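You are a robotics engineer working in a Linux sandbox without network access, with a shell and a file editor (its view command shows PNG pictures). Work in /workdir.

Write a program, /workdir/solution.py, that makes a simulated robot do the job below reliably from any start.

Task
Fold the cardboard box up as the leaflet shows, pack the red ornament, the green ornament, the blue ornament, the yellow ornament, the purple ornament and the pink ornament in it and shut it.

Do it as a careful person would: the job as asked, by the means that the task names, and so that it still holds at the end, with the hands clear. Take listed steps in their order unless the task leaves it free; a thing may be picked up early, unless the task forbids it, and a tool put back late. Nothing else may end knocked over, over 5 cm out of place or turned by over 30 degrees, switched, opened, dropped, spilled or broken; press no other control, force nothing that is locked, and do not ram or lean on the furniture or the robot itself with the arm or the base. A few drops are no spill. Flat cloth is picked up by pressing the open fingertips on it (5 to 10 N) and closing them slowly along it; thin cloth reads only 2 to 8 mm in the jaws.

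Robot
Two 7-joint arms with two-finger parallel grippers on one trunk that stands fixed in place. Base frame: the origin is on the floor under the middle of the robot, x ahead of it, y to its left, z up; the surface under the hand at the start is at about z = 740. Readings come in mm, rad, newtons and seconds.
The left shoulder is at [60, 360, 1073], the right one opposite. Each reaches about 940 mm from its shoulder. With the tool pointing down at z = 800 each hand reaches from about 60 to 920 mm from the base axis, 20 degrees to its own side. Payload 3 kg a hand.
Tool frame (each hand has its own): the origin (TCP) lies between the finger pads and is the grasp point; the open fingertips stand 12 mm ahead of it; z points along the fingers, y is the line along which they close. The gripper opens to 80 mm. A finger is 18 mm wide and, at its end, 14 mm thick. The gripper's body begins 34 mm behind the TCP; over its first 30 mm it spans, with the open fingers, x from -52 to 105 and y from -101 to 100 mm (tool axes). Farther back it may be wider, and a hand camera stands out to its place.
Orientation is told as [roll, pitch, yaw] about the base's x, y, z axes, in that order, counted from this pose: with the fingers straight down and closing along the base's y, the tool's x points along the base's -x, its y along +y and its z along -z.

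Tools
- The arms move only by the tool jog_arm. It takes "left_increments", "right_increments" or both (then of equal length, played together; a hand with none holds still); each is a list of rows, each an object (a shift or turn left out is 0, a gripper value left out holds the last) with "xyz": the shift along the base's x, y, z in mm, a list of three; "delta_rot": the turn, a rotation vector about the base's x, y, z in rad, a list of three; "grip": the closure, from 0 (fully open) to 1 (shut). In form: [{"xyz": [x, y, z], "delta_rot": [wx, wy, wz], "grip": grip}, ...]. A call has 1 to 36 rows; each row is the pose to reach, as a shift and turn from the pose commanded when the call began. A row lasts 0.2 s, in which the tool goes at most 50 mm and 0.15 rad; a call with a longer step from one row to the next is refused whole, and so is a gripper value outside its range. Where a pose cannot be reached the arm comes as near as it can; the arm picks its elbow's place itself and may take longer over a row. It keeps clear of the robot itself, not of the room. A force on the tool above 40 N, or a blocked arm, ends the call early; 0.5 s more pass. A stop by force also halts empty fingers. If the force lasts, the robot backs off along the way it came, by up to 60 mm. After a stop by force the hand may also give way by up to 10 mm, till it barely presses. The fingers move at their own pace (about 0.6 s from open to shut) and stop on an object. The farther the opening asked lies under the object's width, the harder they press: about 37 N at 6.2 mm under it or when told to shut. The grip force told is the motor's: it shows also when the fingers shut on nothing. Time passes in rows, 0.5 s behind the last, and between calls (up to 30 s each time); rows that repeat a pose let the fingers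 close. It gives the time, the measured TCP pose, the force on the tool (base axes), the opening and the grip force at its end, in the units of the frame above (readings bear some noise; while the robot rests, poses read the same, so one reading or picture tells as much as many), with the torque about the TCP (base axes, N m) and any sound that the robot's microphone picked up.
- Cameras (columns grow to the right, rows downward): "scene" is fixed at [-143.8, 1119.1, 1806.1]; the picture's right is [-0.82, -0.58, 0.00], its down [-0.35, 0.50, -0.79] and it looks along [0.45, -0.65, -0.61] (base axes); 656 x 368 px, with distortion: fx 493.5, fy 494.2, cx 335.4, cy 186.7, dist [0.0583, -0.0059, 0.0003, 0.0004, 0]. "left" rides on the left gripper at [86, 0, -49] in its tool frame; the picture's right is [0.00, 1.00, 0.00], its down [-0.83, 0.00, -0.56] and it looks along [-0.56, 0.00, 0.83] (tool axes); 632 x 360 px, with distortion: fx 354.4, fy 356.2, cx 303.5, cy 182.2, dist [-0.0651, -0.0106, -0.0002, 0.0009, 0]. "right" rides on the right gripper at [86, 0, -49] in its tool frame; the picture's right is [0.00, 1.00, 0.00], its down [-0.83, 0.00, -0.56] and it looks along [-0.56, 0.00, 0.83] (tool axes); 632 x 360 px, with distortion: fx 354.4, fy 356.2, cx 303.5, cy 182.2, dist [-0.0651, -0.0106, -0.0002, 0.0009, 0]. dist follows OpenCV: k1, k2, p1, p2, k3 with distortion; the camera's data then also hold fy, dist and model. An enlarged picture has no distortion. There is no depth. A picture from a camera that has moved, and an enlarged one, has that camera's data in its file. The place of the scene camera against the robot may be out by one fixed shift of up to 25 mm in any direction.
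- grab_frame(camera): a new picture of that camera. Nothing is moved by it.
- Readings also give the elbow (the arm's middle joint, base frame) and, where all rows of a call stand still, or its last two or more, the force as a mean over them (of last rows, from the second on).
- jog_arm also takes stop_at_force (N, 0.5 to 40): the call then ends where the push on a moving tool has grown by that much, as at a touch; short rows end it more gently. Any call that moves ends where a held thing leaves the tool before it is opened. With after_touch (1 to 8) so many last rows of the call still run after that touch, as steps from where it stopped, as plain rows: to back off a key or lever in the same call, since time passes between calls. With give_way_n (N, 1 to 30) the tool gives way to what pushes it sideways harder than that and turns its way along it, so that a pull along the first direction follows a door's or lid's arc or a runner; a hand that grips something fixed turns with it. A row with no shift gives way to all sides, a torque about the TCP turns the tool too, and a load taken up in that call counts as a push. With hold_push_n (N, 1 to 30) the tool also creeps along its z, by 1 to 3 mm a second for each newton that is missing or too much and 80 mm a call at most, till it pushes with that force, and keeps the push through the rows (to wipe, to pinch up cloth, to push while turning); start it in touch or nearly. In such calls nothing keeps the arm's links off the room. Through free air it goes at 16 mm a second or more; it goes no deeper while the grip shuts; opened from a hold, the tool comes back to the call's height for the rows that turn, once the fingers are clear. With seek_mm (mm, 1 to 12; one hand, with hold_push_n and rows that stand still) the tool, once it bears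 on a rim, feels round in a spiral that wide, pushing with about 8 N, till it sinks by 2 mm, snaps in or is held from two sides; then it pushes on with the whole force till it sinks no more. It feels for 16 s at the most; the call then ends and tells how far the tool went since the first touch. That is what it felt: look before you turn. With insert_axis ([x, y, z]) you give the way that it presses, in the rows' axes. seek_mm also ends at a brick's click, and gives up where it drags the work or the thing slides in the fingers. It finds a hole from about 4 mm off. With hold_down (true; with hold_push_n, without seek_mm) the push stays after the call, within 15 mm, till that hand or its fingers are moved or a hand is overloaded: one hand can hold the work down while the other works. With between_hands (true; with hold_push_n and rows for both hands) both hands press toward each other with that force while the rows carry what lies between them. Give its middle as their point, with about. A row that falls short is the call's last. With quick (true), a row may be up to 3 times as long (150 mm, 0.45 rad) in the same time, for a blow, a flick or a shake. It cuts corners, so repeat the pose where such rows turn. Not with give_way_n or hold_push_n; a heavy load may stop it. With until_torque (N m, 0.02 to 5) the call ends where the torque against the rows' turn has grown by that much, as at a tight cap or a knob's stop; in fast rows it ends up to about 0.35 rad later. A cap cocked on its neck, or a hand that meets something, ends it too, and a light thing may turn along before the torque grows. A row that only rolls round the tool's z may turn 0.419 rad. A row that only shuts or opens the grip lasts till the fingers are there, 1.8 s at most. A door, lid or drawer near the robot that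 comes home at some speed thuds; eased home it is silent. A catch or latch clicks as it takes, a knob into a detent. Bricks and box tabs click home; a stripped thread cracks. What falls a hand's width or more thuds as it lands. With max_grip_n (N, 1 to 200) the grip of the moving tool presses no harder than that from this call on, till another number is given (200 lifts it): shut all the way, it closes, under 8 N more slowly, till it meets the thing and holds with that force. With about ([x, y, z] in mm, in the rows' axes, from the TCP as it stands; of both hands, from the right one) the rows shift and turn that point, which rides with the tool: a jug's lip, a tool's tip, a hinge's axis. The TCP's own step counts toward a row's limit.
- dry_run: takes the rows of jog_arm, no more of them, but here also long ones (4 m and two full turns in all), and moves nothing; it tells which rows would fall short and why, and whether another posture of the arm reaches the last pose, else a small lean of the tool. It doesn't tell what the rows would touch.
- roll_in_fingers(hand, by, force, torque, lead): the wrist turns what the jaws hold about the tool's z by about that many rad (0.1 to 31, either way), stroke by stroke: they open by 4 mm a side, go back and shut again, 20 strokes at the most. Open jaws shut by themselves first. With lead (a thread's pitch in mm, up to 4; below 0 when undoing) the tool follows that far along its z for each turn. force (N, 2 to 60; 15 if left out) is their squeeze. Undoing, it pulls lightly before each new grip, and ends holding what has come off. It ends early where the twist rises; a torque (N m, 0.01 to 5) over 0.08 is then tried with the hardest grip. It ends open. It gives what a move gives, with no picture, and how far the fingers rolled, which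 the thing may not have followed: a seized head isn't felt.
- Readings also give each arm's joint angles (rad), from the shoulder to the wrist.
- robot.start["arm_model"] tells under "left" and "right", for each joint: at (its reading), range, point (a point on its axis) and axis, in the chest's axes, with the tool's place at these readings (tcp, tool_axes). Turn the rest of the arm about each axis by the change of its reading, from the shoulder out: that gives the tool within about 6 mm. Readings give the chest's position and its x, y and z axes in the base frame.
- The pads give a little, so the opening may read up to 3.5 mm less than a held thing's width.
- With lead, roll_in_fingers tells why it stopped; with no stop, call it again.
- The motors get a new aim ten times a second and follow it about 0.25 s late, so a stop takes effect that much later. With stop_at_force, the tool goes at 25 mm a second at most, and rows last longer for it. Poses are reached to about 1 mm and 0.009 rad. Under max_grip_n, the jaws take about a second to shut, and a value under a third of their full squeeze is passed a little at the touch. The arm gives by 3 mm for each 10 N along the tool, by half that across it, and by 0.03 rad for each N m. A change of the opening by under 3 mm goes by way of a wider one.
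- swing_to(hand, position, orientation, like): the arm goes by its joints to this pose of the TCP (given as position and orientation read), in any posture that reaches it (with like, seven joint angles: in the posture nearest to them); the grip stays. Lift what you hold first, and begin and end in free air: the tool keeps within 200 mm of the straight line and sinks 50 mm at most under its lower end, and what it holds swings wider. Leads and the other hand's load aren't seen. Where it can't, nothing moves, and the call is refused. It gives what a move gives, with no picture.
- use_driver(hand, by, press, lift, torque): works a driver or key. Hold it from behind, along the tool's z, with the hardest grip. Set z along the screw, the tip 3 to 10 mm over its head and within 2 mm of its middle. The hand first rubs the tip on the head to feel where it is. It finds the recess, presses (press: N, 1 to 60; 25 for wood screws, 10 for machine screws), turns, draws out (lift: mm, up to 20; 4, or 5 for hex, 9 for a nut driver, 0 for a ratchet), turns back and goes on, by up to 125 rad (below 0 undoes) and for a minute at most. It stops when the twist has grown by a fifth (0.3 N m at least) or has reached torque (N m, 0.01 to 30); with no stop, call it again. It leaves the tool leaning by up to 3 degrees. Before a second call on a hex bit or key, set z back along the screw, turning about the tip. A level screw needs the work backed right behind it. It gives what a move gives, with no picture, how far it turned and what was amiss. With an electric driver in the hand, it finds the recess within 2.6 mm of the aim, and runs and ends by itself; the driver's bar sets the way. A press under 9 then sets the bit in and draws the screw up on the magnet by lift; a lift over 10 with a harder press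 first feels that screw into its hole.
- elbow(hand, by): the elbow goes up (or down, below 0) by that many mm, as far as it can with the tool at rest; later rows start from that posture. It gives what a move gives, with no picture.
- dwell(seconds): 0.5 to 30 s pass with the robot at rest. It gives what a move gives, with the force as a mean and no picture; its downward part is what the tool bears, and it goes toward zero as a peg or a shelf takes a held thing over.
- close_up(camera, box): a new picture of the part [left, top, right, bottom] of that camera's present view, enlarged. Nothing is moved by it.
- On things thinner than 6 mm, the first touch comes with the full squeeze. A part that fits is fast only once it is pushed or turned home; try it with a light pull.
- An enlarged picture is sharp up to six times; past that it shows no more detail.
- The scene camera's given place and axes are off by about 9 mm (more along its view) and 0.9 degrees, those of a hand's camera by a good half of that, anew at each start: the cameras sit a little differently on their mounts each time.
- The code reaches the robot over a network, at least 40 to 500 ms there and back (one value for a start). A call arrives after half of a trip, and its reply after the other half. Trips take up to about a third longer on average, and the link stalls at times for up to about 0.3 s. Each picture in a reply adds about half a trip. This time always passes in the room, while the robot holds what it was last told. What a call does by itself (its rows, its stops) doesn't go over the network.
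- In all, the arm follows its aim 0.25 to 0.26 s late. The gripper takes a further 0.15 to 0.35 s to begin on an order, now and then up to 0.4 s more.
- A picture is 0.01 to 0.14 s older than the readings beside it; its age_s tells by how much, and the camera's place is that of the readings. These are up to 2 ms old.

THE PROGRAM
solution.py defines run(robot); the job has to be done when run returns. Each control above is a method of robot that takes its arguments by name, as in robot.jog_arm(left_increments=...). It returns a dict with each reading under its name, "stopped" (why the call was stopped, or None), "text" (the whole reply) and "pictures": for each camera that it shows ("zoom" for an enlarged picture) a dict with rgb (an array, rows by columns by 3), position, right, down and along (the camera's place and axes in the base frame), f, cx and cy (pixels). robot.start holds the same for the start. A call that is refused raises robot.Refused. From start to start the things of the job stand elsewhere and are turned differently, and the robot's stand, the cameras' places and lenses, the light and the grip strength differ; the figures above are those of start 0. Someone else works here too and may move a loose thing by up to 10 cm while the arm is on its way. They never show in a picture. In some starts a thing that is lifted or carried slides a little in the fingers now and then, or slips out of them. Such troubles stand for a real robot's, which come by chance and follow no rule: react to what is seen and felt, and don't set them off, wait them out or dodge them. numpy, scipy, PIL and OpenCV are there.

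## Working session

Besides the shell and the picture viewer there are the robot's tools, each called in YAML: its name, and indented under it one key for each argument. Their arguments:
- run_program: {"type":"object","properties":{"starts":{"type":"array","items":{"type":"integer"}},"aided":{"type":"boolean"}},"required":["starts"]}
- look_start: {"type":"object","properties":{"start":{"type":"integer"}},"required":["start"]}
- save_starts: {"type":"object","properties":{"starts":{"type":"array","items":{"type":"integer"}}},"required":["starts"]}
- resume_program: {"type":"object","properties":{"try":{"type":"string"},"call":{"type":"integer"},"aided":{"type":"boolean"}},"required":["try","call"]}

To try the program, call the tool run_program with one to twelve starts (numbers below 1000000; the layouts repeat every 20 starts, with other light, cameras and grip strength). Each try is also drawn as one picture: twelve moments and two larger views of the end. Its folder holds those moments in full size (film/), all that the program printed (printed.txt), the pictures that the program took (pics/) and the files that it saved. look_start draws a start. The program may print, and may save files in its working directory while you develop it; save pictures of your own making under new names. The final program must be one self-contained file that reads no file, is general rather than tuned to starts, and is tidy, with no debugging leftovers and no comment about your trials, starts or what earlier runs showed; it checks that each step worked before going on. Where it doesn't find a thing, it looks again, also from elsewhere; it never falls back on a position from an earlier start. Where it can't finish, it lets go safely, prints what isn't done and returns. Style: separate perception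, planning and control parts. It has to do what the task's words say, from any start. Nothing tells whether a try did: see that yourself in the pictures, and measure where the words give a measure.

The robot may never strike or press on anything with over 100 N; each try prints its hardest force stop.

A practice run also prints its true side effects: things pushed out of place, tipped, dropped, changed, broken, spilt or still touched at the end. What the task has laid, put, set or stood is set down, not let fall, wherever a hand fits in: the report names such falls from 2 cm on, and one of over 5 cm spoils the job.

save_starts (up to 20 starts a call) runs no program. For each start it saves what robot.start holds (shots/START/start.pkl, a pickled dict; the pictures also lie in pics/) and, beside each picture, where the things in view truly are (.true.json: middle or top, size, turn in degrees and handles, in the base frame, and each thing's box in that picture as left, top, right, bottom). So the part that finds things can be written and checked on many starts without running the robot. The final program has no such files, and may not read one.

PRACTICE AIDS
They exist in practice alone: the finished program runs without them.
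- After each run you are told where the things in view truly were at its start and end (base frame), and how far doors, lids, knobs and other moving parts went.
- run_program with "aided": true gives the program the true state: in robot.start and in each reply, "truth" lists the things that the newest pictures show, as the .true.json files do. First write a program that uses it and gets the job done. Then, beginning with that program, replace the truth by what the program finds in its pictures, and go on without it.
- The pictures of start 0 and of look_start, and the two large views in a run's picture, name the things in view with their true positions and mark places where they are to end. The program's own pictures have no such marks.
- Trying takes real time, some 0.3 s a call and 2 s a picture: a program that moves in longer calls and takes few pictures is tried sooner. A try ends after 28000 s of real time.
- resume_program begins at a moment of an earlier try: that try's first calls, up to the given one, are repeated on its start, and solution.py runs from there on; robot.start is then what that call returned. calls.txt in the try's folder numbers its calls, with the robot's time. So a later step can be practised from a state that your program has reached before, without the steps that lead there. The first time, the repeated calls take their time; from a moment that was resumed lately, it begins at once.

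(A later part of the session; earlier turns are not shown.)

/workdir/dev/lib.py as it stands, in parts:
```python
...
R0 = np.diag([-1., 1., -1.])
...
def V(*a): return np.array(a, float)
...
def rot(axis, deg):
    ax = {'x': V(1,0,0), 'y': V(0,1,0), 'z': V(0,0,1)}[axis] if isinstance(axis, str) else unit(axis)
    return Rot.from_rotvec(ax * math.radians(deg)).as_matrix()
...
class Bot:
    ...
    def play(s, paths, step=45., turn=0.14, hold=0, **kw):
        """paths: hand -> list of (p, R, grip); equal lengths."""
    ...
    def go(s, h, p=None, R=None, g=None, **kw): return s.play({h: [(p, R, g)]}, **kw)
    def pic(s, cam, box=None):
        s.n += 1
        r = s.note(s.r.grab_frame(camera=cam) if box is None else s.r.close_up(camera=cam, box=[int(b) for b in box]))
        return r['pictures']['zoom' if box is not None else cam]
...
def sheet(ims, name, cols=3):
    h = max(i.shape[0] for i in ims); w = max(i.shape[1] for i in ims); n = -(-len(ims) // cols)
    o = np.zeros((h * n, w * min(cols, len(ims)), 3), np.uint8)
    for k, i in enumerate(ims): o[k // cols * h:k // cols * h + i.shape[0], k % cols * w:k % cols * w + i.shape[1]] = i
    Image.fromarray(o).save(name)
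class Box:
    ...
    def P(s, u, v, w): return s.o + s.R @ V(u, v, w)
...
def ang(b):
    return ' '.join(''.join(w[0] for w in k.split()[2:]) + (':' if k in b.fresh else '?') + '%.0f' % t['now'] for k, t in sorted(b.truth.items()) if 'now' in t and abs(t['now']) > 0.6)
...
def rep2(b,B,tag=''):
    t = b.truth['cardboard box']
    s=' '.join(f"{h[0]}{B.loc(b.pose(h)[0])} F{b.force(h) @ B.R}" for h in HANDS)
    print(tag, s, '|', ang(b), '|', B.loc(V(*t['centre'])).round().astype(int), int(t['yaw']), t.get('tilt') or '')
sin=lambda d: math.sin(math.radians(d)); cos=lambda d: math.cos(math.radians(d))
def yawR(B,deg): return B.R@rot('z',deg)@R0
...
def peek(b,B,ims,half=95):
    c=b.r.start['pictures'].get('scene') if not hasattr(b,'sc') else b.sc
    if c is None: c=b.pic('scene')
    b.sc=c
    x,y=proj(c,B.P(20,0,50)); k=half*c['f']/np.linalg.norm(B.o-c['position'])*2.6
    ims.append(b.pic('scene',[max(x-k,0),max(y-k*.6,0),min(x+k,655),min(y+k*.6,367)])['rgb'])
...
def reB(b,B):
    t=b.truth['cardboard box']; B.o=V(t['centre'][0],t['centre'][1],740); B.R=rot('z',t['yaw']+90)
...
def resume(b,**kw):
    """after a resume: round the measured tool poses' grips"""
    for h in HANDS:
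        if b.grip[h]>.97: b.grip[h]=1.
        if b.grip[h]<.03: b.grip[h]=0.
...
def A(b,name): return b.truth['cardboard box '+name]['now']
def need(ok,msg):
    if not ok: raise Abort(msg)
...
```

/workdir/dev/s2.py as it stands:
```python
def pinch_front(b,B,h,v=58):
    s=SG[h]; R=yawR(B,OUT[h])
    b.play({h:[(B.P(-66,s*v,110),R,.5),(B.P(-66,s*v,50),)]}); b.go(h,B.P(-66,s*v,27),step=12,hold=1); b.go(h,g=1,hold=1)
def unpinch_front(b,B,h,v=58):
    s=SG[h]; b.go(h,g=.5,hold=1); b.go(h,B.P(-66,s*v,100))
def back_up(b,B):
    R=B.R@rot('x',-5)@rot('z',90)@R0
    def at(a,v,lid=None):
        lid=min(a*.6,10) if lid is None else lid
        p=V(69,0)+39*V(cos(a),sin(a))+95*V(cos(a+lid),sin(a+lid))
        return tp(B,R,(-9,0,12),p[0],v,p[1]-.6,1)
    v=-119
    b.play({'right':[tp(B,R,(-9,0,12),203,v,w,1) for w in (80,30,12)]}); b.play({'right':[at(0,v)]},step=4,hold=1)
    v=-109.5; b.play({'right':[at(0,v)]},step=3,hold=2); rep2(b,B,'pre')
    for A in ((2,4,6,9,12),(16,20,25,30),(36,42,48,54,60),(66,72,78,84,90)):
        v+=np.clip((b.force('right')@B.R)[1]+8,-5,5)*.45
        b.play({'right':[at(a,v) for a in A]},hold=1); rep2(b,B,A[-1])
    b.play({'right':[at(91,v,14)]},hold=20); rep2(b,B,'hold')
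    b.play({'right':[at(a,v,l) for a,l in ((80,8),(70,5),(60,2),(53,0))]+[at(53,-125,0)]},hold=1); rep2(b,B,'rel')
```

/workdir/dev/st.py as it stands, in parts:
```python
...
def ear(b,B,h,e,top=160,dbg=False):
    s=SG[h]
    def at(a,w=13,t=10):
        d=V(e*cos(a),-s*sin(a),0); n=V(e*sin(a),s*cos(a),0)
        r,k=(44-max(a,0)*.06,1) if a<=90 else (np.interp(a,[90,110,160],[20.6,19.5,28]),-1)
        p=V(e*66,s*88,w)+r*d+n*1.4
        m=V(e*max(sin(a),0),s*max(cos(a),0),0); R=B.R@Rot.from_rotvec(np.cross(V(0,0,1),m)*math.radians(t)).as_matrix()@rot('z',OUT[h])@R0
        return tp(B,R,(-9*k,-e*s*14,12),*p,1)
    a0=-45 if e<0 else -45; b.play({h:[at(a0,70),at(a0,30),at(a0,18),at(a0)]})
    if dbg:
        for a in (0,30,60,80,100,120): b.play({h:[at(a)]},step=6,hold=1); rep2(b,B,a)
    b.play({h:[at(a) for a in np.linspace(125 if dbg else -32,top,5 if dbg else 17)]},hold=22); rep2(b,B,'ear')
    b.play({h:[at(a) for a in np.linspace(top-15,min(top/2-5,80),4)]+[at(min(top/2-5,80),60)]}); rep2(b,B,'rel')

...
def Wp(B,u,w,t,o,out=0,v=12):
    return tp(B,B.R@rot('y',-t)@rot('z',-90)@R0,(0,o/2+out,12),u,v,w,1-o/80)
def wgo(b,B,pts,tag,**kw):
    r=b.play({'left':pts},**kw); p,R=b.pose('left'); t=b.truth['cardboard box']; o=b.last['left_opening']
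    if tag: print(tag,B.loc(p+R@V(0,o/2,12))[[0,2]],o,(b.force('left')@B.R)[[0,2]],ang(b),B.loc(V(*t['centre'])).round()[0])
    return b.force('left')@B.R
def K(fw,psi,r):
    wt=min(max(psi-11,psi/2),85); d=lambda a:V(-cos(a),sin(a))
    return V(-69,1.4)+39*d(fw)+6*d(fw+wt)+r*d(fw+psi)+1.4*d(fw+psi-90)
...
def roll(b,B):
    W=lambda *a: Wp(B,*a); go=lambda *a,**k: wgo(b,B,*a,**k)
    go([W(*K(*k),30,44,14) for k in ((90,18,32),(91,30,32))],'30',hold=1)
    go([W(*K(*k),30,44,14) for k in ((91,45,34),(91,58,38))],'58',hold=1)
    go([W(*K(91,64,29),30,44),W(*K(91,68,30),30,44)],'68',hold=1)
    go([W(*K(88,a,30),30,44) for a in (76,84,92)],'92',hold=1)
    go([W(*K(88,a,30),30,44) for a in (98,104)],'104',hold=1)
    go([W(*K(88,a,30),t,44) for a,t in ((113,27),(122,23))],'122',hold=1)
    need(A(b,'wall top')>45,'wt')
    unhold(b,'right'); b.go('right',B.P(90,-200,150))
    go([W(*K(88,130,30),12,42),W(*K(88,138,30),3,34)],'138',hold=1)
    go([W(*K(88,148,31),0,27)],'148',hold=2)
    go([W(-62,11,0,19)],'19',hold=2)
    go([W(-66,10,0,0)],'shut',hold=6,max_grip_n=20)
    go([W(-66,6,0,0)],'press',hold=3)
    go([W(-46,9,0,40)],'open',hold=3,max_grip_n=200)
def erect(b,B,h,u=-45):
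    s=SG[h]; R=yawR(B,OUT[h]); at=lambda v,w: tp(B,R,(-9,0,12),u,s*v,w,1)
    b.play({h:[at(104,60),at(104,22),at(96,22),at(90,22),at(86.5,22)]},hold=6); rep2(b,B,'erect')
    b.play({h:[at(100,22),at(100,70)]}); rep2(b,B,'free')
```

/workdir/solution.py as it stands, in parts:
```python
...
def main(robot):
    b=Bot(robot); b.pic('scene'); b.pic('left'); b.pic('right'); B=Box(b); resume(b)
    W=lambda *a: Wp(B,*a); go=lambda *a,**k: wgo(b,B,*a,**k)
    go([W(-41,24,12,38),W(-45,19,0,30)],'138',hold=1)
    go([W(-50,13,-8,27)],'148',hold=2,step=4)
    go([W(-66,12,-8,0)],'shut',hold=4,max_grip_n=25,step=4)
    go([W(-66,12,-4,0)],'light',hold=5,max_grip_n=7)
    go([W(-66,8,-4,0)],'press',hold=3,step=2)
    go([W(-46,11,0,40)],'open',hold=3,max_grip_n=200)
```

resume_program:
  try: "041_start0"
  call: 65
  aided: true

```text
start 0: the program ran to its end; ended at 123 s after 10 calls; force stops 0; side effects: none; picture: runs/042_start0/film.png
truly, at the start (base frame, mm): cardboard box middle [513.0, 139.0, 741.0], turned -89.0 degrees; red ornament middle [434.0, -52.0, 754.0], turned -90.0 degrees; cardboard box inside top [515.0, 139.0, 743.0], turned -89.0 degrees; green ornament middle [434.0, -128.0, 754.0], turned -73.0 degrees; blue ornament middle [510.0, -52.0, 754.0], turned -56.0 degrees; yellow ornament middle [510.0, -128.0, 754.0], turned -39.0 degrees; purple ornament middle [586.0, -52.0, 754.0], turned -22.0 degrees; pink ornament middle [586.0, -128.0, 754.0], turned -5.0 degrees; cardboard box left side middle [512.0, 245.0, 741.0], turned to 0.0 degrees (shut 90.0, open 0.0); cardboard box left front ear middle [422.0, 244.0, 741.0], turned to 0.0 degrees (shut 90.0, open 0.0); cardboard box left back ear middle [600.0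, 246.0, 741.0], turned to 0.0 degrees (shut 90.0, open 0.0); blue t-shirt middle [477.0, -310.0, 766.0]; cardboard box front wall middle [424.0, 138.0, 741.0], turned to -0.0 degrees (shut 90.0, open 0.0); cardboard box back wall middle [602.0, 140.0, 741.0], turned to -0.0 degrees (shut 90.0, open 0.0); cardboard box wall top middle [402.0, 138.0, 741.0], turned to -0.0 degrees (shut 90.0, open 0.0); folded red t-shirt middle [713.0, -272.0, 770.0], turned -89.0 degrees
truly, at the end (base frame, mm): cardboard box middle [519.0, 139.0, 742.0], turned -90.0 degrees; red ornament middle [434.0, -52.0, 754.0], turned -90.0 degrees; cardboard box inside top [520.0, 139.0, 743.0], turned -90.0 degrees; blue ornament middle [510.0, -52.0, 754.0], turned -56.0 degrees; yellow ornament middle [510.0, -128.0, 754.0], turned -39.0 degrees; purple ornament middle [586.0, -52.0, 754.0], turned -22.0 degrees; pink ornament middle [586.0, -128.0, 754.0], turned -5.0 degrees; cardboard box front wall middle [449.0, 139.0, 761.0], turned to 89.4 degrees (shut 90.0, open 0.0); cardboard box inner wall middle [457.0, 139.0, 764.0], turned to 106.2 degrees (shut 90.0, open 0.0); cardboard box wall top middle [453.0, 139.0, 782.0], turned to 70.8 degrees (shut 90.0, open 0.0); cardboard box left front ear middle [453.0, 202.0, 761.0], turned to 89.5 degrees (shut 90.0, open 0.0); cardboard box left side middle [519.0, 226.0, 761.0], turned to 88.9 degrees (shut 90.0, open 0.0); cardboard box right side middle [519.0, 53.0, 761.0], turned to 90.7 degrees (shut 90.0, open 0.0); cardboard box back wall middle [607.0, 139.0, 742.0], turned to -0.0 degrees (shut 90.0, open 0.0); cardboard box right back ear middle [603.0, 41.0, 761.0], turned to -31.2 degrees (shut 90.0, open 0.0); cardboard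 box left back ear middle [606.0, 232.0, 761.0], turned to -15.9 degrees (shut 90.0, open 0.0)
truly, parts that move: cardboard box left side turns from 90 (shut) to 0 (open) degrees: 0 at the start, 0 to 90.8 on the way, 88.9 at the end; cardboard box left front ear turns from 90 (shut) to 0 (open) degrees: 0 at the start, 0 to 103.6 on the way, 89.5 at the end; cardboard box left back ear turns from 90 (shut) to 0 (open) degrees: 0 at the start, -16 to 0 on the way, -15.9 at the end; cardboard box front wall turns from 90 (shut) to 0 (open) degrees: -0 at the start, -0 to 91.3 on the way, 89.4 at the end; cardboard box back wall turns from 90 (shut) to 0 (open) degrees: -0 at the start, -0 to 0.1 on the way, -0 at the end; cardboard box wall top turns from 90 (shut) to 0 (open) degrees: -0 at the start, -0.9 to 98.4 on the way, 70.8 at the end; cardboard box right back ear turns from 90 (shut) to 0 (open) degrees: -31.3 at the start, -31.3 to -31.2 on the way, -31.2 at the end; cardboard box right side turns from 90 (shut) to 0 (open) degrees: 91.1 at the start, 90.6 to 91.1 on the way, 90.7 at the end
138 [-46.4  18.1] 29.6 [-0.8  2.4] fw:91 iw:39 lbe?-16 lfe:91 ls:91 rbe:-31 rfe?93 rs:91 wt:98 -6.0
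  # 5 stopped in row 4 (left hand): the held thing left the tool; the commanded pose is now the measured one
148 [-49.6  13. ] 26.7 [-0.8  1.2] fw:91 iw:53 lbe?-16 lfe:90 ls:91 rbe:-31 rfe?93 rs:91 wt:98 -4.0
shut [-58.2  12.7] 16.3 [-2.9  5.9] fw:91 iw:99 lbe?-16 lfe:90 ls:90 rbe:-31 rfe?93 rs:91 wt:71 -2.0
light [-59.4  12.1] 12.0 [0.9 2.7] fw:90 iw:106 lbe?-16 lfe:90 ls:89 rbe:-31 rfe?93 rs:91 wt:71 0.0
press [-59.2  10.1] 12.4 [-1.6  8.5] fw:90 iw:106 lbe?-16 lfe:90 ls:89 rbe:-31 rfe?93 rs:91 wt:71 0.0
open [-46.3  10.4] 40.3 [ 0.  -0.2] fw:89 iw:106 lbe?-16 lfe:90 ls:89 rbe:-31 rfe?93 rs:91 wt:71 0.0
```

```bash
cd /workdir; tail -7 runs/042_start0/calls.txt | tr '\n' ' '
cat > dev/e13.py <<'E'
def main(robot):
    b=Bot(robot); b.pic('scene'); b.pic('left'); b.pic('right'); B=Box(b); resume(b); b.grip['left']=1; B.o+=B.R@V(2,0,0)
    W=lambda *a: Wp(B,*a); go=lambda *a,**k: wgo(b,B,*a,**k)
    go([W(-66,12,-8,0)],'full',hold=3,max_grip_n=200)
    go([W(-66,12,-3,0),W(-66,12,0,0)],'up',hold=3)
    go([W(-66,12,0,0)],'light',hold=5,max_grip_n=6)
    go([W(-66,7,0,0)],'press',hold=3,step=2)
    go([W(-46,11,0,40)],'open',hold=3,max_grip_n=200)
E
./mk dev/st.py dev/s2.py dev/e13.py
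```

```text
69 111.2 s jog_arm 70 113.4 s jog_arm 71 114.7 s jog_arm 72 117.4 s jog_arm 73 119.2 s jog_arm 74 120.8 s jog_arm 75 123.0 s jog_arm 
```

resume_program:
  try: "042_start0"
  call: 72
  aided: true

```text
start 0: the program ran to its end; ended at 126 s after 8 calls; force stops 0; side effects: none; picture: runs/043_start0/film.png
truly, at the start (base frame, mm): cardboard box middle [513.0, 139.0, 741.0], turned -89.0 degrees; red ornament middle [434.0, -52.0, 754.0], turned -90.0 degrees; cardboard box inside top [515.0, 139.0, 743.0], turned -89.0 degrees; green ornament middle [434.0, -128.0, 754.0], turned -73.0 degrees; blue ornament middle [510.0, -52.0, 754.0], turned -56.0 degrees; yellow ornament middle [510.0, -128.0, 754.0], turned -39.0 degrees; purple ornament middle [586.0, -52.0, 754.0], turned -22.0 degrees; pink ornament middle [586.0, -128.0, 754.0], turned -5.0 degrees; cardboard box left side middle [512.0, 245.0, 741.0], turned to 0.0 degrees (shut 90.0, open 0.0); cardboard box left front ear middle [422.0, 244.0, 741.0], turned to 0.0 degrees (shut 90.0, open 0.0); cardboard box left back ear middle [600.0, 246.0, 741.0], turned to 0.0 degrees (shut 90.0, open 0.0); blue t-shirt middle [477.0, -310.0, 766.0]; cardboard box front wall middle [424.0, 138.0, 741.0], turned to -0.0 degrees (shut 90.0, open 0.0); cardboard box back wall middle [602.0, 140.0, 741.0], turned to -0.0 degrees (shut 90.0, open 0.0); cardboard box wall top middle [402.0, 138.0, 741.0], turned to -0.0 degrees (shut 90.0, open 0.0); folded red t-shirt middle [713.0, -272.0, 770.0], turned -89.0 degrees
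truly, at the end (base frame, mm): cardboard box middle [515.0, 137.0, 741.0], turned -90.0 degrees; red ornament middle [434.0, -52.0, 754.0], turned -90.0 degrees; cardboard box inside top [517.0, 137.0, 743.0], turned -90.0 degrees; blue ornament middle [510.0, -52.0, 754.0], turned -56.0 degrees; yellow ornament middle [510.0, -128.0, 754.0], turned -39.0 degrees; purple ornament middle [586.0, -52.0, 754.0], turned -22.0 degrees; pink ornament middle [586.0, -128.0, 754.0], turned -5.0 degrees; cardboard box front wall middle [446.0, 137.0, 761.0], turned to 89.3 degrees (shut 90.0, open 0.0); cardboard box inner wall middle [453.0, 137.0, 762.0], turned to 97.8 degrees (shut 90.0, open 0.0); cardboard box wall top middle [449.0, 137.0, 781.0], turned to 81.1 degrees (shut 90.0, open 0.0); cardboard box left front ear middle [449.0, 199.0, 761.0], turned to 89.5 degrees (shut 90.0, open 0.0); cardboard box left side middle [515.0, 224.0, 761.0], turned to 90.3 degrees (shut 90.0, open 0.0); cardboard box right side middle [516.0, 51.0, 761.0], turned to 90.6 degrees (shut 90.0, open 0.0); cardboard box back wall middle [604.0, 138.0, 741.0], turned to 0.0 degrees (shut 90.0, open 0.0); cardboard box right back ear middle [601.0, 40.0, 761.0], turned to -31.2 degrees (shut 90.0, open 0.0); cardboard box left back ear middle [602.0, 230.0, 761.0], turned to -15.9 degrees (shut 90.0, open 0.0)
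truly, parts that move: cardboard box left side turns from 90 (shut) to 0 (open) degrees: 0 at the start, 0 to 90.8 on the way, 90.3 at the end; cardboard box left front ear turns from 90 (shut) to 0 (open) degrees: 0 at the start, 0 to 92.9 on the way, 89.5 at the end; cardboard box left back ear turns from 90 (shut) to 0 (open) degrees: 0 at the start, -16 to 0 on the way, -15.9 at the end; cardboard box front wall turns from 90 (shut) to 0 (open) degrees: -0 at the start, -0 to 90.8 on the way, 89.3 at the end; cardboard box back wall turns from 90 (shut) to 0 (open) degrees: -0 at the start, -0 to 0.1 on the way, 0 at the end; cardboard box wall top turns from 90 (shut) to 0 (open) degrees: -0 at the start, -0 to 98.4 on the way, 81.1 at the end; cardboard box inner wall turns from 90 (shut) to 0 (open) degrees: 15.8 at the start, 15.8 to 108.8 on the way, 97.8 at the end; cardboard box right side turns from 90 (shut) to 0 (open) degrees: 90.7 at the start, 90.6 to 90.8 on the way, 90.6 at the end
full [-60.4  12.7] 10.4 [-2.9 11.6] fw:91 iw:108 lbe?-16 lfe:90 ls:90 rbe:-31 rs:91 wt:72 1.0
up [-60.8  13. ] 9.0 [-0.2  9.6] fw:90 iw:109 lbe?-16 lfe:90 ls:90 rbe:-31 rs:91 wt:71 1.0
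light [-61.   12.6] 9.0 [0.1 7. ] fw:90 iw:104 lbe?-16 lfe:90 ls:90 rbe:-31 rs:91 wt:77 1.0
  # 7 heard: click, click
press [-60.4   8.8] 9.1 [-0.7  9.2] fw:90 iw:99 lbe?-16 lfe:90 ls:90 rbe:-31 rs:91 wt:81 1.0
open [-46.6   9.6] 40.4 [0.4 0.5] fw:89 iw:98 lbe?-16 lfe:90 ls:90 rbe:-31 rs:91 wt:81 -1.0
```

```bash
cd /workdir; tail -1 runs/043_start0/calls.txt
python3 - <<'E'
s=open('dev/st.py').read()
a=s.index("    go([W(*K(88,130,30),12,42)"); z=s.index('def erect')
s=s[:a]+'''    go([W(-41,24,12,38),W(-45,19,0,30)],'138',hold=1)
    go([W(-50,13,-8,27)],'148',hold=1,step=4)
    go([W(-62,12,-8,0)],'shut',hold=3,step=4)
    go([W(-66,12,-3,0),W(-66,12,0,0)],'up',hold=2)
    go([W(-66,12,0,0)],'light',hold=3,max_grip_n=6)
    go([W(-66,7,0,0)],'press',hold=3,step=2)
    go([W(-46,11,0,40)],'open',hold=1,max_grip_n=200)
'''+s[z:]
open('dev/st.py','w').write(s)
E
cat > dev/e11.py <<'E'
def main(robot):
    b=Bot(robot); b.pic('scene'); B=Box(b); resume(b); need(A(b,'wall top')>78,'not latched')
    b.play({'left':[(B.P(-66,12,80),),(B.P(20,140,100),None,1)]}); b.pic('left'); b.pic('scene'); reB(b,B)
    pinch_front(b,B,'right'); reB(b,B); ear(b,B,'left',1,top=163)
    b.go('left',B.P(40,120,110)); unpinch_front(b,B,'right'); b.go('right',B.P(60,-140,110))
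    pinch_front(b,B,'left'); reB(b,B); ear(b,B,'right',1,top=163); b.pic('scene'); b.pic('right')
    back_up(b,B)
    b.go('right',B.P(150,-200,200)); ims=[]; peek(b,B,ims); sheet(ims,'s.png')
E
./mk dev/st.py dev/s2.py dev/e11.py
```

```text
80 126.2 s jog_arm
```

resume_program:
  try: "043_start0"
  call: 80
  aided: true

```text
start 0: the program ran to its end; ended at 189 s after 36 calls; force stops 0; side effects: ornament box front is still touched; ornament box inner is still touched; picture: runs/044_start0/film.png
truly, at the start (base frame, mm): cardboard box middle [513.0, 139.0, 741.0], turned -89.0 degrees; red ornament middle [434.0, -52.0, 754.0], turned -90.0 degrees; cardboard box inside top [515.0, 139.0, 743.0], turned -89.0 degrees; green ornament middle [434.0, -128.0, 754.0], turned -73.0 degrees; blue ornament middle [510.0, -52.0, 754.0], turned -56.0 degrees; yellow ornament middle [510.0, -128.0, 754.0], turned -39.0 degrees; purple ornament middle [586.0, -52.0, 754.0], turned -22.0 degrees; pink ornament middle [586.0, -128.0, 754.0], turned -5.0 degrees; cardboard box left side middle [512.0, 245.0, 741.0], turned to 0.0 degrees (shut 90.0, open 0.0); cardboard box left front ear middle [422.0, 244.0, 741.0], turned to 0.0 degrees (shut 90.0, open 0.0); cardboard box left back ear middle [600.0, 246.0, 741.0], turned to 0.0 degrees (shut 90.0, open 0.0); blue t-shirt middle [477.0, -310.0, 766.0]; cardboard box front wall middle [424.0, 138.0, 741.0], turned to -0.0 degrees (shut 90.0, open 0.0); cardboard box back wall middle [602.0, 140.0, 741.0], turned to -0.0 degrees (shut 90.0, open 0.0); cardboard box wall top middle [402.0, 138.0, 741.0], turned to -0.0 degrees (shut 90.0, open 0.0); folded red t-shirt middle [713.0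, -272.0, 770.0], turned -89.0 degrees
truly, at the end (base frame, mm): cardboard box middle [517.0, 136.0, 742.0], turned -90.0 degrees; red ornament middle [434.0, -52.0, 754.0], turned -90.0 degrees; cardboard box inside top [519.0, 136.0, 743.0], turned -90.0 degrees; green ornament middle [434.0, -128.0, 754.0], turned -73.0 degrees; blue ornament middle [510.0, -52.0, 754.0], turned -56.0 degrees; yellow ornament middle [510.0, -128.0, 754.0], turned -39.0 degrees; purple ornament middle [586.0, -52.0, 754.0], turned -22.0 degrees; pink ornament middle [586.0, -128.0, 754.0], turned -5.0 degrees; cardboard box inner wall middle [454.0, 136.0, 762.0], turned to 98.4 degrees (shut 90.0, open 0.0); cardboard box front wall middle [448.0, 136.0, 761.0], turned to 89.5 degrees (shut 90.0, open 0.0); cardboard box wall top middle [451.0, 136.0, 781.0], turned to 82.2 degrees (shut 90.0, open 0.0); cardboard box left side middle [517.0, 223.0, 761.0], turned to 90.2 degrees (shut 90.0, open 0.0); cardboard box left back ear middle [581.0, 200.0, 761.0], turned to 95.6 degrees (shut 90.0, open 0.0); cardboard box right side middle [517.0, 50.0, 761.0], turned to 90.6 degrees (shut 90.0, open 0.0); cardboard box back wall middle [606.0, 136.0, 741.0], turned to 0.1 degrees (shut 90.0, open 0.0); cardboard box right back ear middle [601.0, 38.0, 761.0], turned to -31.2 degrees (shut 90.0, open 0.0)
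truly, parts that move: cardboard box left side turns from 90 (shut) to 0 (open) degrees: 0 at the start, 0 to 90.8 on the way, 90.2 at the end; cardboard box left front ear turns from 90 (shut) to 0 (open) degrees: 0 at the start, 0 to 90.1 on the way, 89.5 at the end; cardboard box left back ear turns from 90 (shut) to 0 (open) degrees: 0 at the start, -15.9 to 164.5 on the way, 95.6 at the end; cardboard box front wall turns from 90 (shut) to 0 (open) degrees: -0 at the start, -0 to 90.6 on the way, 89.5 at the end; cardboard box back wall turns from 90 (shut) to 0 (open) degrees: -0 at the start, -0 to 0.1 on the way, 0.1 at the end; cardboard box wall top turns from 90 (shut) to 0 (open) degrees: -0 at the start, -0 to 91.3 on the way, 82.2 at the end; cardboard box inner wall turns from 90 (shut) to 0 (open) degrees: 65 at the start, 65 to 108.8 on the way, 98.4 at the end; cardboard box right side turns from 90 (shut) to 0 (open) degrees: 90.8 at the start, 90.6 to 90.8 on the way, 90.6 at the end
ear l[54.1 68.3 24.8] F[ 0.6 -0.5  0.6] r[-65.6 -57.2  25.4] F[ 0.   0.6 -0.1] | fw:90 iw:99 lbe:164 lfe?90 ls:90 rbe?-31 rs:91 wt:82 | [0 1 2] -90 
rel l[92.2 58.3 69.3] F[ 0.3 -0.6 -0.7] r[-65.6 -57.3  25.3] F[ 0.4 -0.5  0.6] | fw:90 iw:99 lbe:96 lfe?90 ls:90 rbe?-31 rs:91 wt:82 | [0 0 2] -90 
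ear l[-65.9  58.6  26.9] F[0.3 0.3 0.5] r[ 53.4 -70.3  25.1] F[ 0.6 -0.3  0.4] | fw:90 iw:98 lbe?96 lfe?90 ls:90 rbe:-31 rs:91 wt:82 | [0 0 2] -90 
rel l[-65.9  58.6  26.8] F[ 1.  -0.5  0.9] r[ 93.2 -59.9  67.8] F[ 0.4 -0.7  0. ] | fw:90 iw:98 lbe?96 lfe?90 ls:90 rbe:-31 rs:91 wt:82 | [0 0 2] -90 
pre l[-66.1  58.8  26.9] F[-0.1  1.3  1. ] r[ 203.7 -119.5   12.9] F[-0.6 -3.5  2.4] | fw:90 iw:98 lbe:96 lfe?90 ls:90 rbe:-31 rs:91 wt:82 | [0 1 2] -90 
12 l[-65.9  58.5  26.9] F[-0.6 -0.3  1.1] r[ 196.7 -115.4   51.3] F[-1.   0.  -0.4] | fw:90 iw:98 lbe:96 lfe?90 ls:90 rbe:-31 rlw:1 rs:91 wt:82 | [0 0 2] -90 
30 l[-65.9  58.6  26.9] F[ 0.7 -0.9  0.2] r[ 174.8 -114.    93.5] F[ 0.2  0.3 -0.5] | fw:90 iw:98 lbe:96 lfe?90 ls:90 rbe:-31 rlw:1 rs:91 wt:82 | [0 0 2] -90 
60 l[-65.9  58.6  26.9] F[-0.7  0.2 -0.9] r[ 121.2 -112.1  135.5] F[-0.8 -0.7 -0.1] | fw:90 iw:98 lbe:96 lfe?90 ls:90 rbe:-31 rlw:1 rs:91 wt:82 | [0 0 2] -90 
90 l[-65.9  58.5  26.9] F[-0.1 -0.4  0.5] r[  53.1 -109.6  144.6] F[1.1 0.2 0.1] | fw:90 iw:98 lbe:96 lfe?90 ls:90 rbe:-31 rlw:1 rs:91 wt:82 | [0 0 2] -90 
hold l[-65.8  58.6  26.9] F[ 0.  -0.2  0.4] r[  44.9 -109.7  143.3] F[-0.1  0.2 -0.8] | fw:90 iw:98 lbe:96 lfe?90 ls:90 rbe:-31 rlw:1 rs:91 wt:82 | [0 0 2] -90 
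rel l[-65.8  58.4  26.9] F[ 1.  -0.5  0.1] r[ 149.7 -134.8  118.6] F[ 0.6  0.8 -1.1] | fw:90 iw:98 lbe:96 lfe?90 ls:90 rbe:-31 rlw:1 rs:91 wt:82 | [0 0 2] -90
```

```bash
cd /workdir; grep -n grab runs/044_start0/calls.txt | tr '\n' ' '; sed -n '84,100p' runs/044_start0/calls.txt | tr '\n' ' '
python3 - <<'E'
s=open('dev/st.py').read()
s=s.replace("r,k=(44-max(a,0)*.06,1) if a<=90","r,k=(np.interp(a,[0,30,55,90],[32,36,42,38.6]),1) if a<=90")
s=s.replace("        p=V(e*66,s*88,w)+r*d+n*1.4\n","        p=V(e*66,s*88,w)+r*d+n*1.4 if a>=0 else V(e*96,s*(89.4-47*sin(a)),w)\n")
s=s.replace("np.linspace(125 if dbg else -32,top,5 if dbg else 17)","([-30,-15]+list(np.linspace(0,top,15)))")
open('dev/st.py','w').write(s)
s=open('dev/s2.py').read()
a=s.index('def back_up')
s=s[:a]+'''def back_up(b,B):
    def Q(th): return rot('y',-th)
    def pt(th,p): return B.P(*(V(-70,0,0)+Q(th)@(V(*p)-V(-70,0,0))))
    def holder(th): return (pt(th,(-66,58,27)),B.R@Q(th)@rot('z',-90)@R0,1)
    def lifter(th,a,lid,t=25,dv=0,dw=0):
        p=V(69,1.4)+39*V(cos(a),sin(a))+90*V(cos(a+lid),sin(a+lid))+1.4*V(sin(a+lid),-cos(a+lid))
        R=B.R@rot('x',t)@rot('z',90)@R0
        return (pt(th,(p[0],-113+dv,p[1]))+V(0,0,dw)-R@V(-9,14,-12),R,1)
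    b.play({'left':[holder(0),holder(16)],'right':[lifter(16,0,0,dv=-35,dw=30),lifter(16,0,0,dv=-35,dw=-14)]},hold=1); rep2(b,B,'tipped')
    b.play({'right':[lifter(16,0,0,dw=-14),lifter(16,0,0)]},step=12,hold=1); rep2(b,B,'under')
    b.play({'left':[holder(th) for th in np.linspace(14,0,6)],'right':[lifter(th,a,min(a*.6,9)) for th,a in zip(np.linspace(14,0,6),np.linspace(5,35,6))]},hold=1); rep2(b,B,'35')
    b.play({'right':[lifter(0,a,9,t=np.interp(a,[35,60],[25,35])) for a in np.linspace(42,70,5)]},hold=1); rep2(b,B,'70')
    b.play({'right':[lifter(0,a,9,t=35) for a in (77,84,90)]+[lifter(0,91,14,t=35)]},hold=20); rep2(b,B,'hold')
    b.play({'right':[lifter(0,a,l,t=35) for a,l in ((80,8),(70,5),(60,2),(50,0),(42,0))]+[lifter(0,42,0,t=25,dv=-40)]},hold=1); rep2(b,B,'rel')
def flap(b,B,top=105,v=-45):
    def at(a,f,g,r=17,off=0):
        d=V(cos(a+f),sin(a+f)); p=V(69,1.4)+167*V(cos(a),sin(a))+r*d+off*V(-d[1],d[0])
        return (B.P(p[0],v,p[1]),B.R@rot('y',90-a-f)@rot('z',90)@R0,g)
    p,R,_=at(52,23,0,60,15)
    b.play({'right':[(p+B.R@V(0,-110,0),R,0),(p,R,0),at(52,23,0,17,15),at(62,13,0,17,25),at(75,0,0,17,25),at(75,0,0)]},hold=1)
    b.go('right',g=1,hold=1); rep2(b,B,'grip')
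    for F in ((10,20,30,40,50),(60,70,80,90,top)):
        b.play({'right':[at(np.interp(f,[0,40,top],[75,70,48]),f,1) for f in F]},hold=1); rep2(b,B,F[-1])
    b.go('right',hold=16)
    b.play({'right':[at(52,85,1),at(54,62,1),at(54,62,.7),at(54,62,.7),at(54,62,.7,70)]}); rep2(b,B,'flap')
'''
open('dev/s2.py','w').write(s)
E
cat > dev/e11.py <<'E'
def main(robot):
    b=Bot(robot); b.pic('scene'); b.pic('right'); B=Box(b); resume(b); b.grip['left']=1
    ear(b,B,'right',1,top=160); b.go('right',B.P(150,-170,130)); b.pic('scene'); b.pic('right'); need(A(b,'right back ear')>85,'rbe')
    back_up(b,B); b.pic('scene'); need(A(b,'back wall')>40,ang(b))
    flap(b,B)
    b.go('right',B.P(100,-200,220),yawR(B,90)); ims=[]; peek(b,B,ims); sheet(ims,'s.png'); print(ang(b))
E
./mk dev/st.py dev/s2.py dev/e11.py
```

```text
2:2 1.5 s grab_frame 11:11 17.5 s grab_frame 18:18 31.0 s grab_frame 20:20 32.5 s grab_frame 21:21 32.6 s grab_frame 43:43 80.9 s grab_frame 44:44 81.1 s grab_frame 45:45 81.2 s grab_frame 46:46 81.3 s grab_frame 47:47 81.5 s grab_frame 66:66 108.6 s grab_frame 67:67 108.7 s grab_frame 68:68 108.9 s grab_frame 73:73 116.4 s grab_frame 74:74 116.5 s grab_frame 75:75 116.6 s grab_frame 81:81 126.2 s grab_frame 83:83 128.2 s grab_frame 84:84 128.4 s grab_frame 103:103 168.1 s grab_frame 104:104 168.3 s grab_frame 115:115 189.2 s grab_frame 84 128.4 s grab_frame 85 130.4 s jog_arm 86 131.6 s jog_arm 87 133.0 s jog_arm 88 134.8 s jog_arm 89 143.5 s jog_arm 90 144.7 s jog_arm 91 146.4 s jog_arm 92 147.4 s jog_arm 93 149.0 s jog_arm 94 150.0 s jog_arm 95 151.4 s jog_arm 96 153.0 s jog_arm 97 154.2 s jog_arm 98 155.6 s jog_arm 99 157.2 s jog_arm 100 165.1 s jog_arm 
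```

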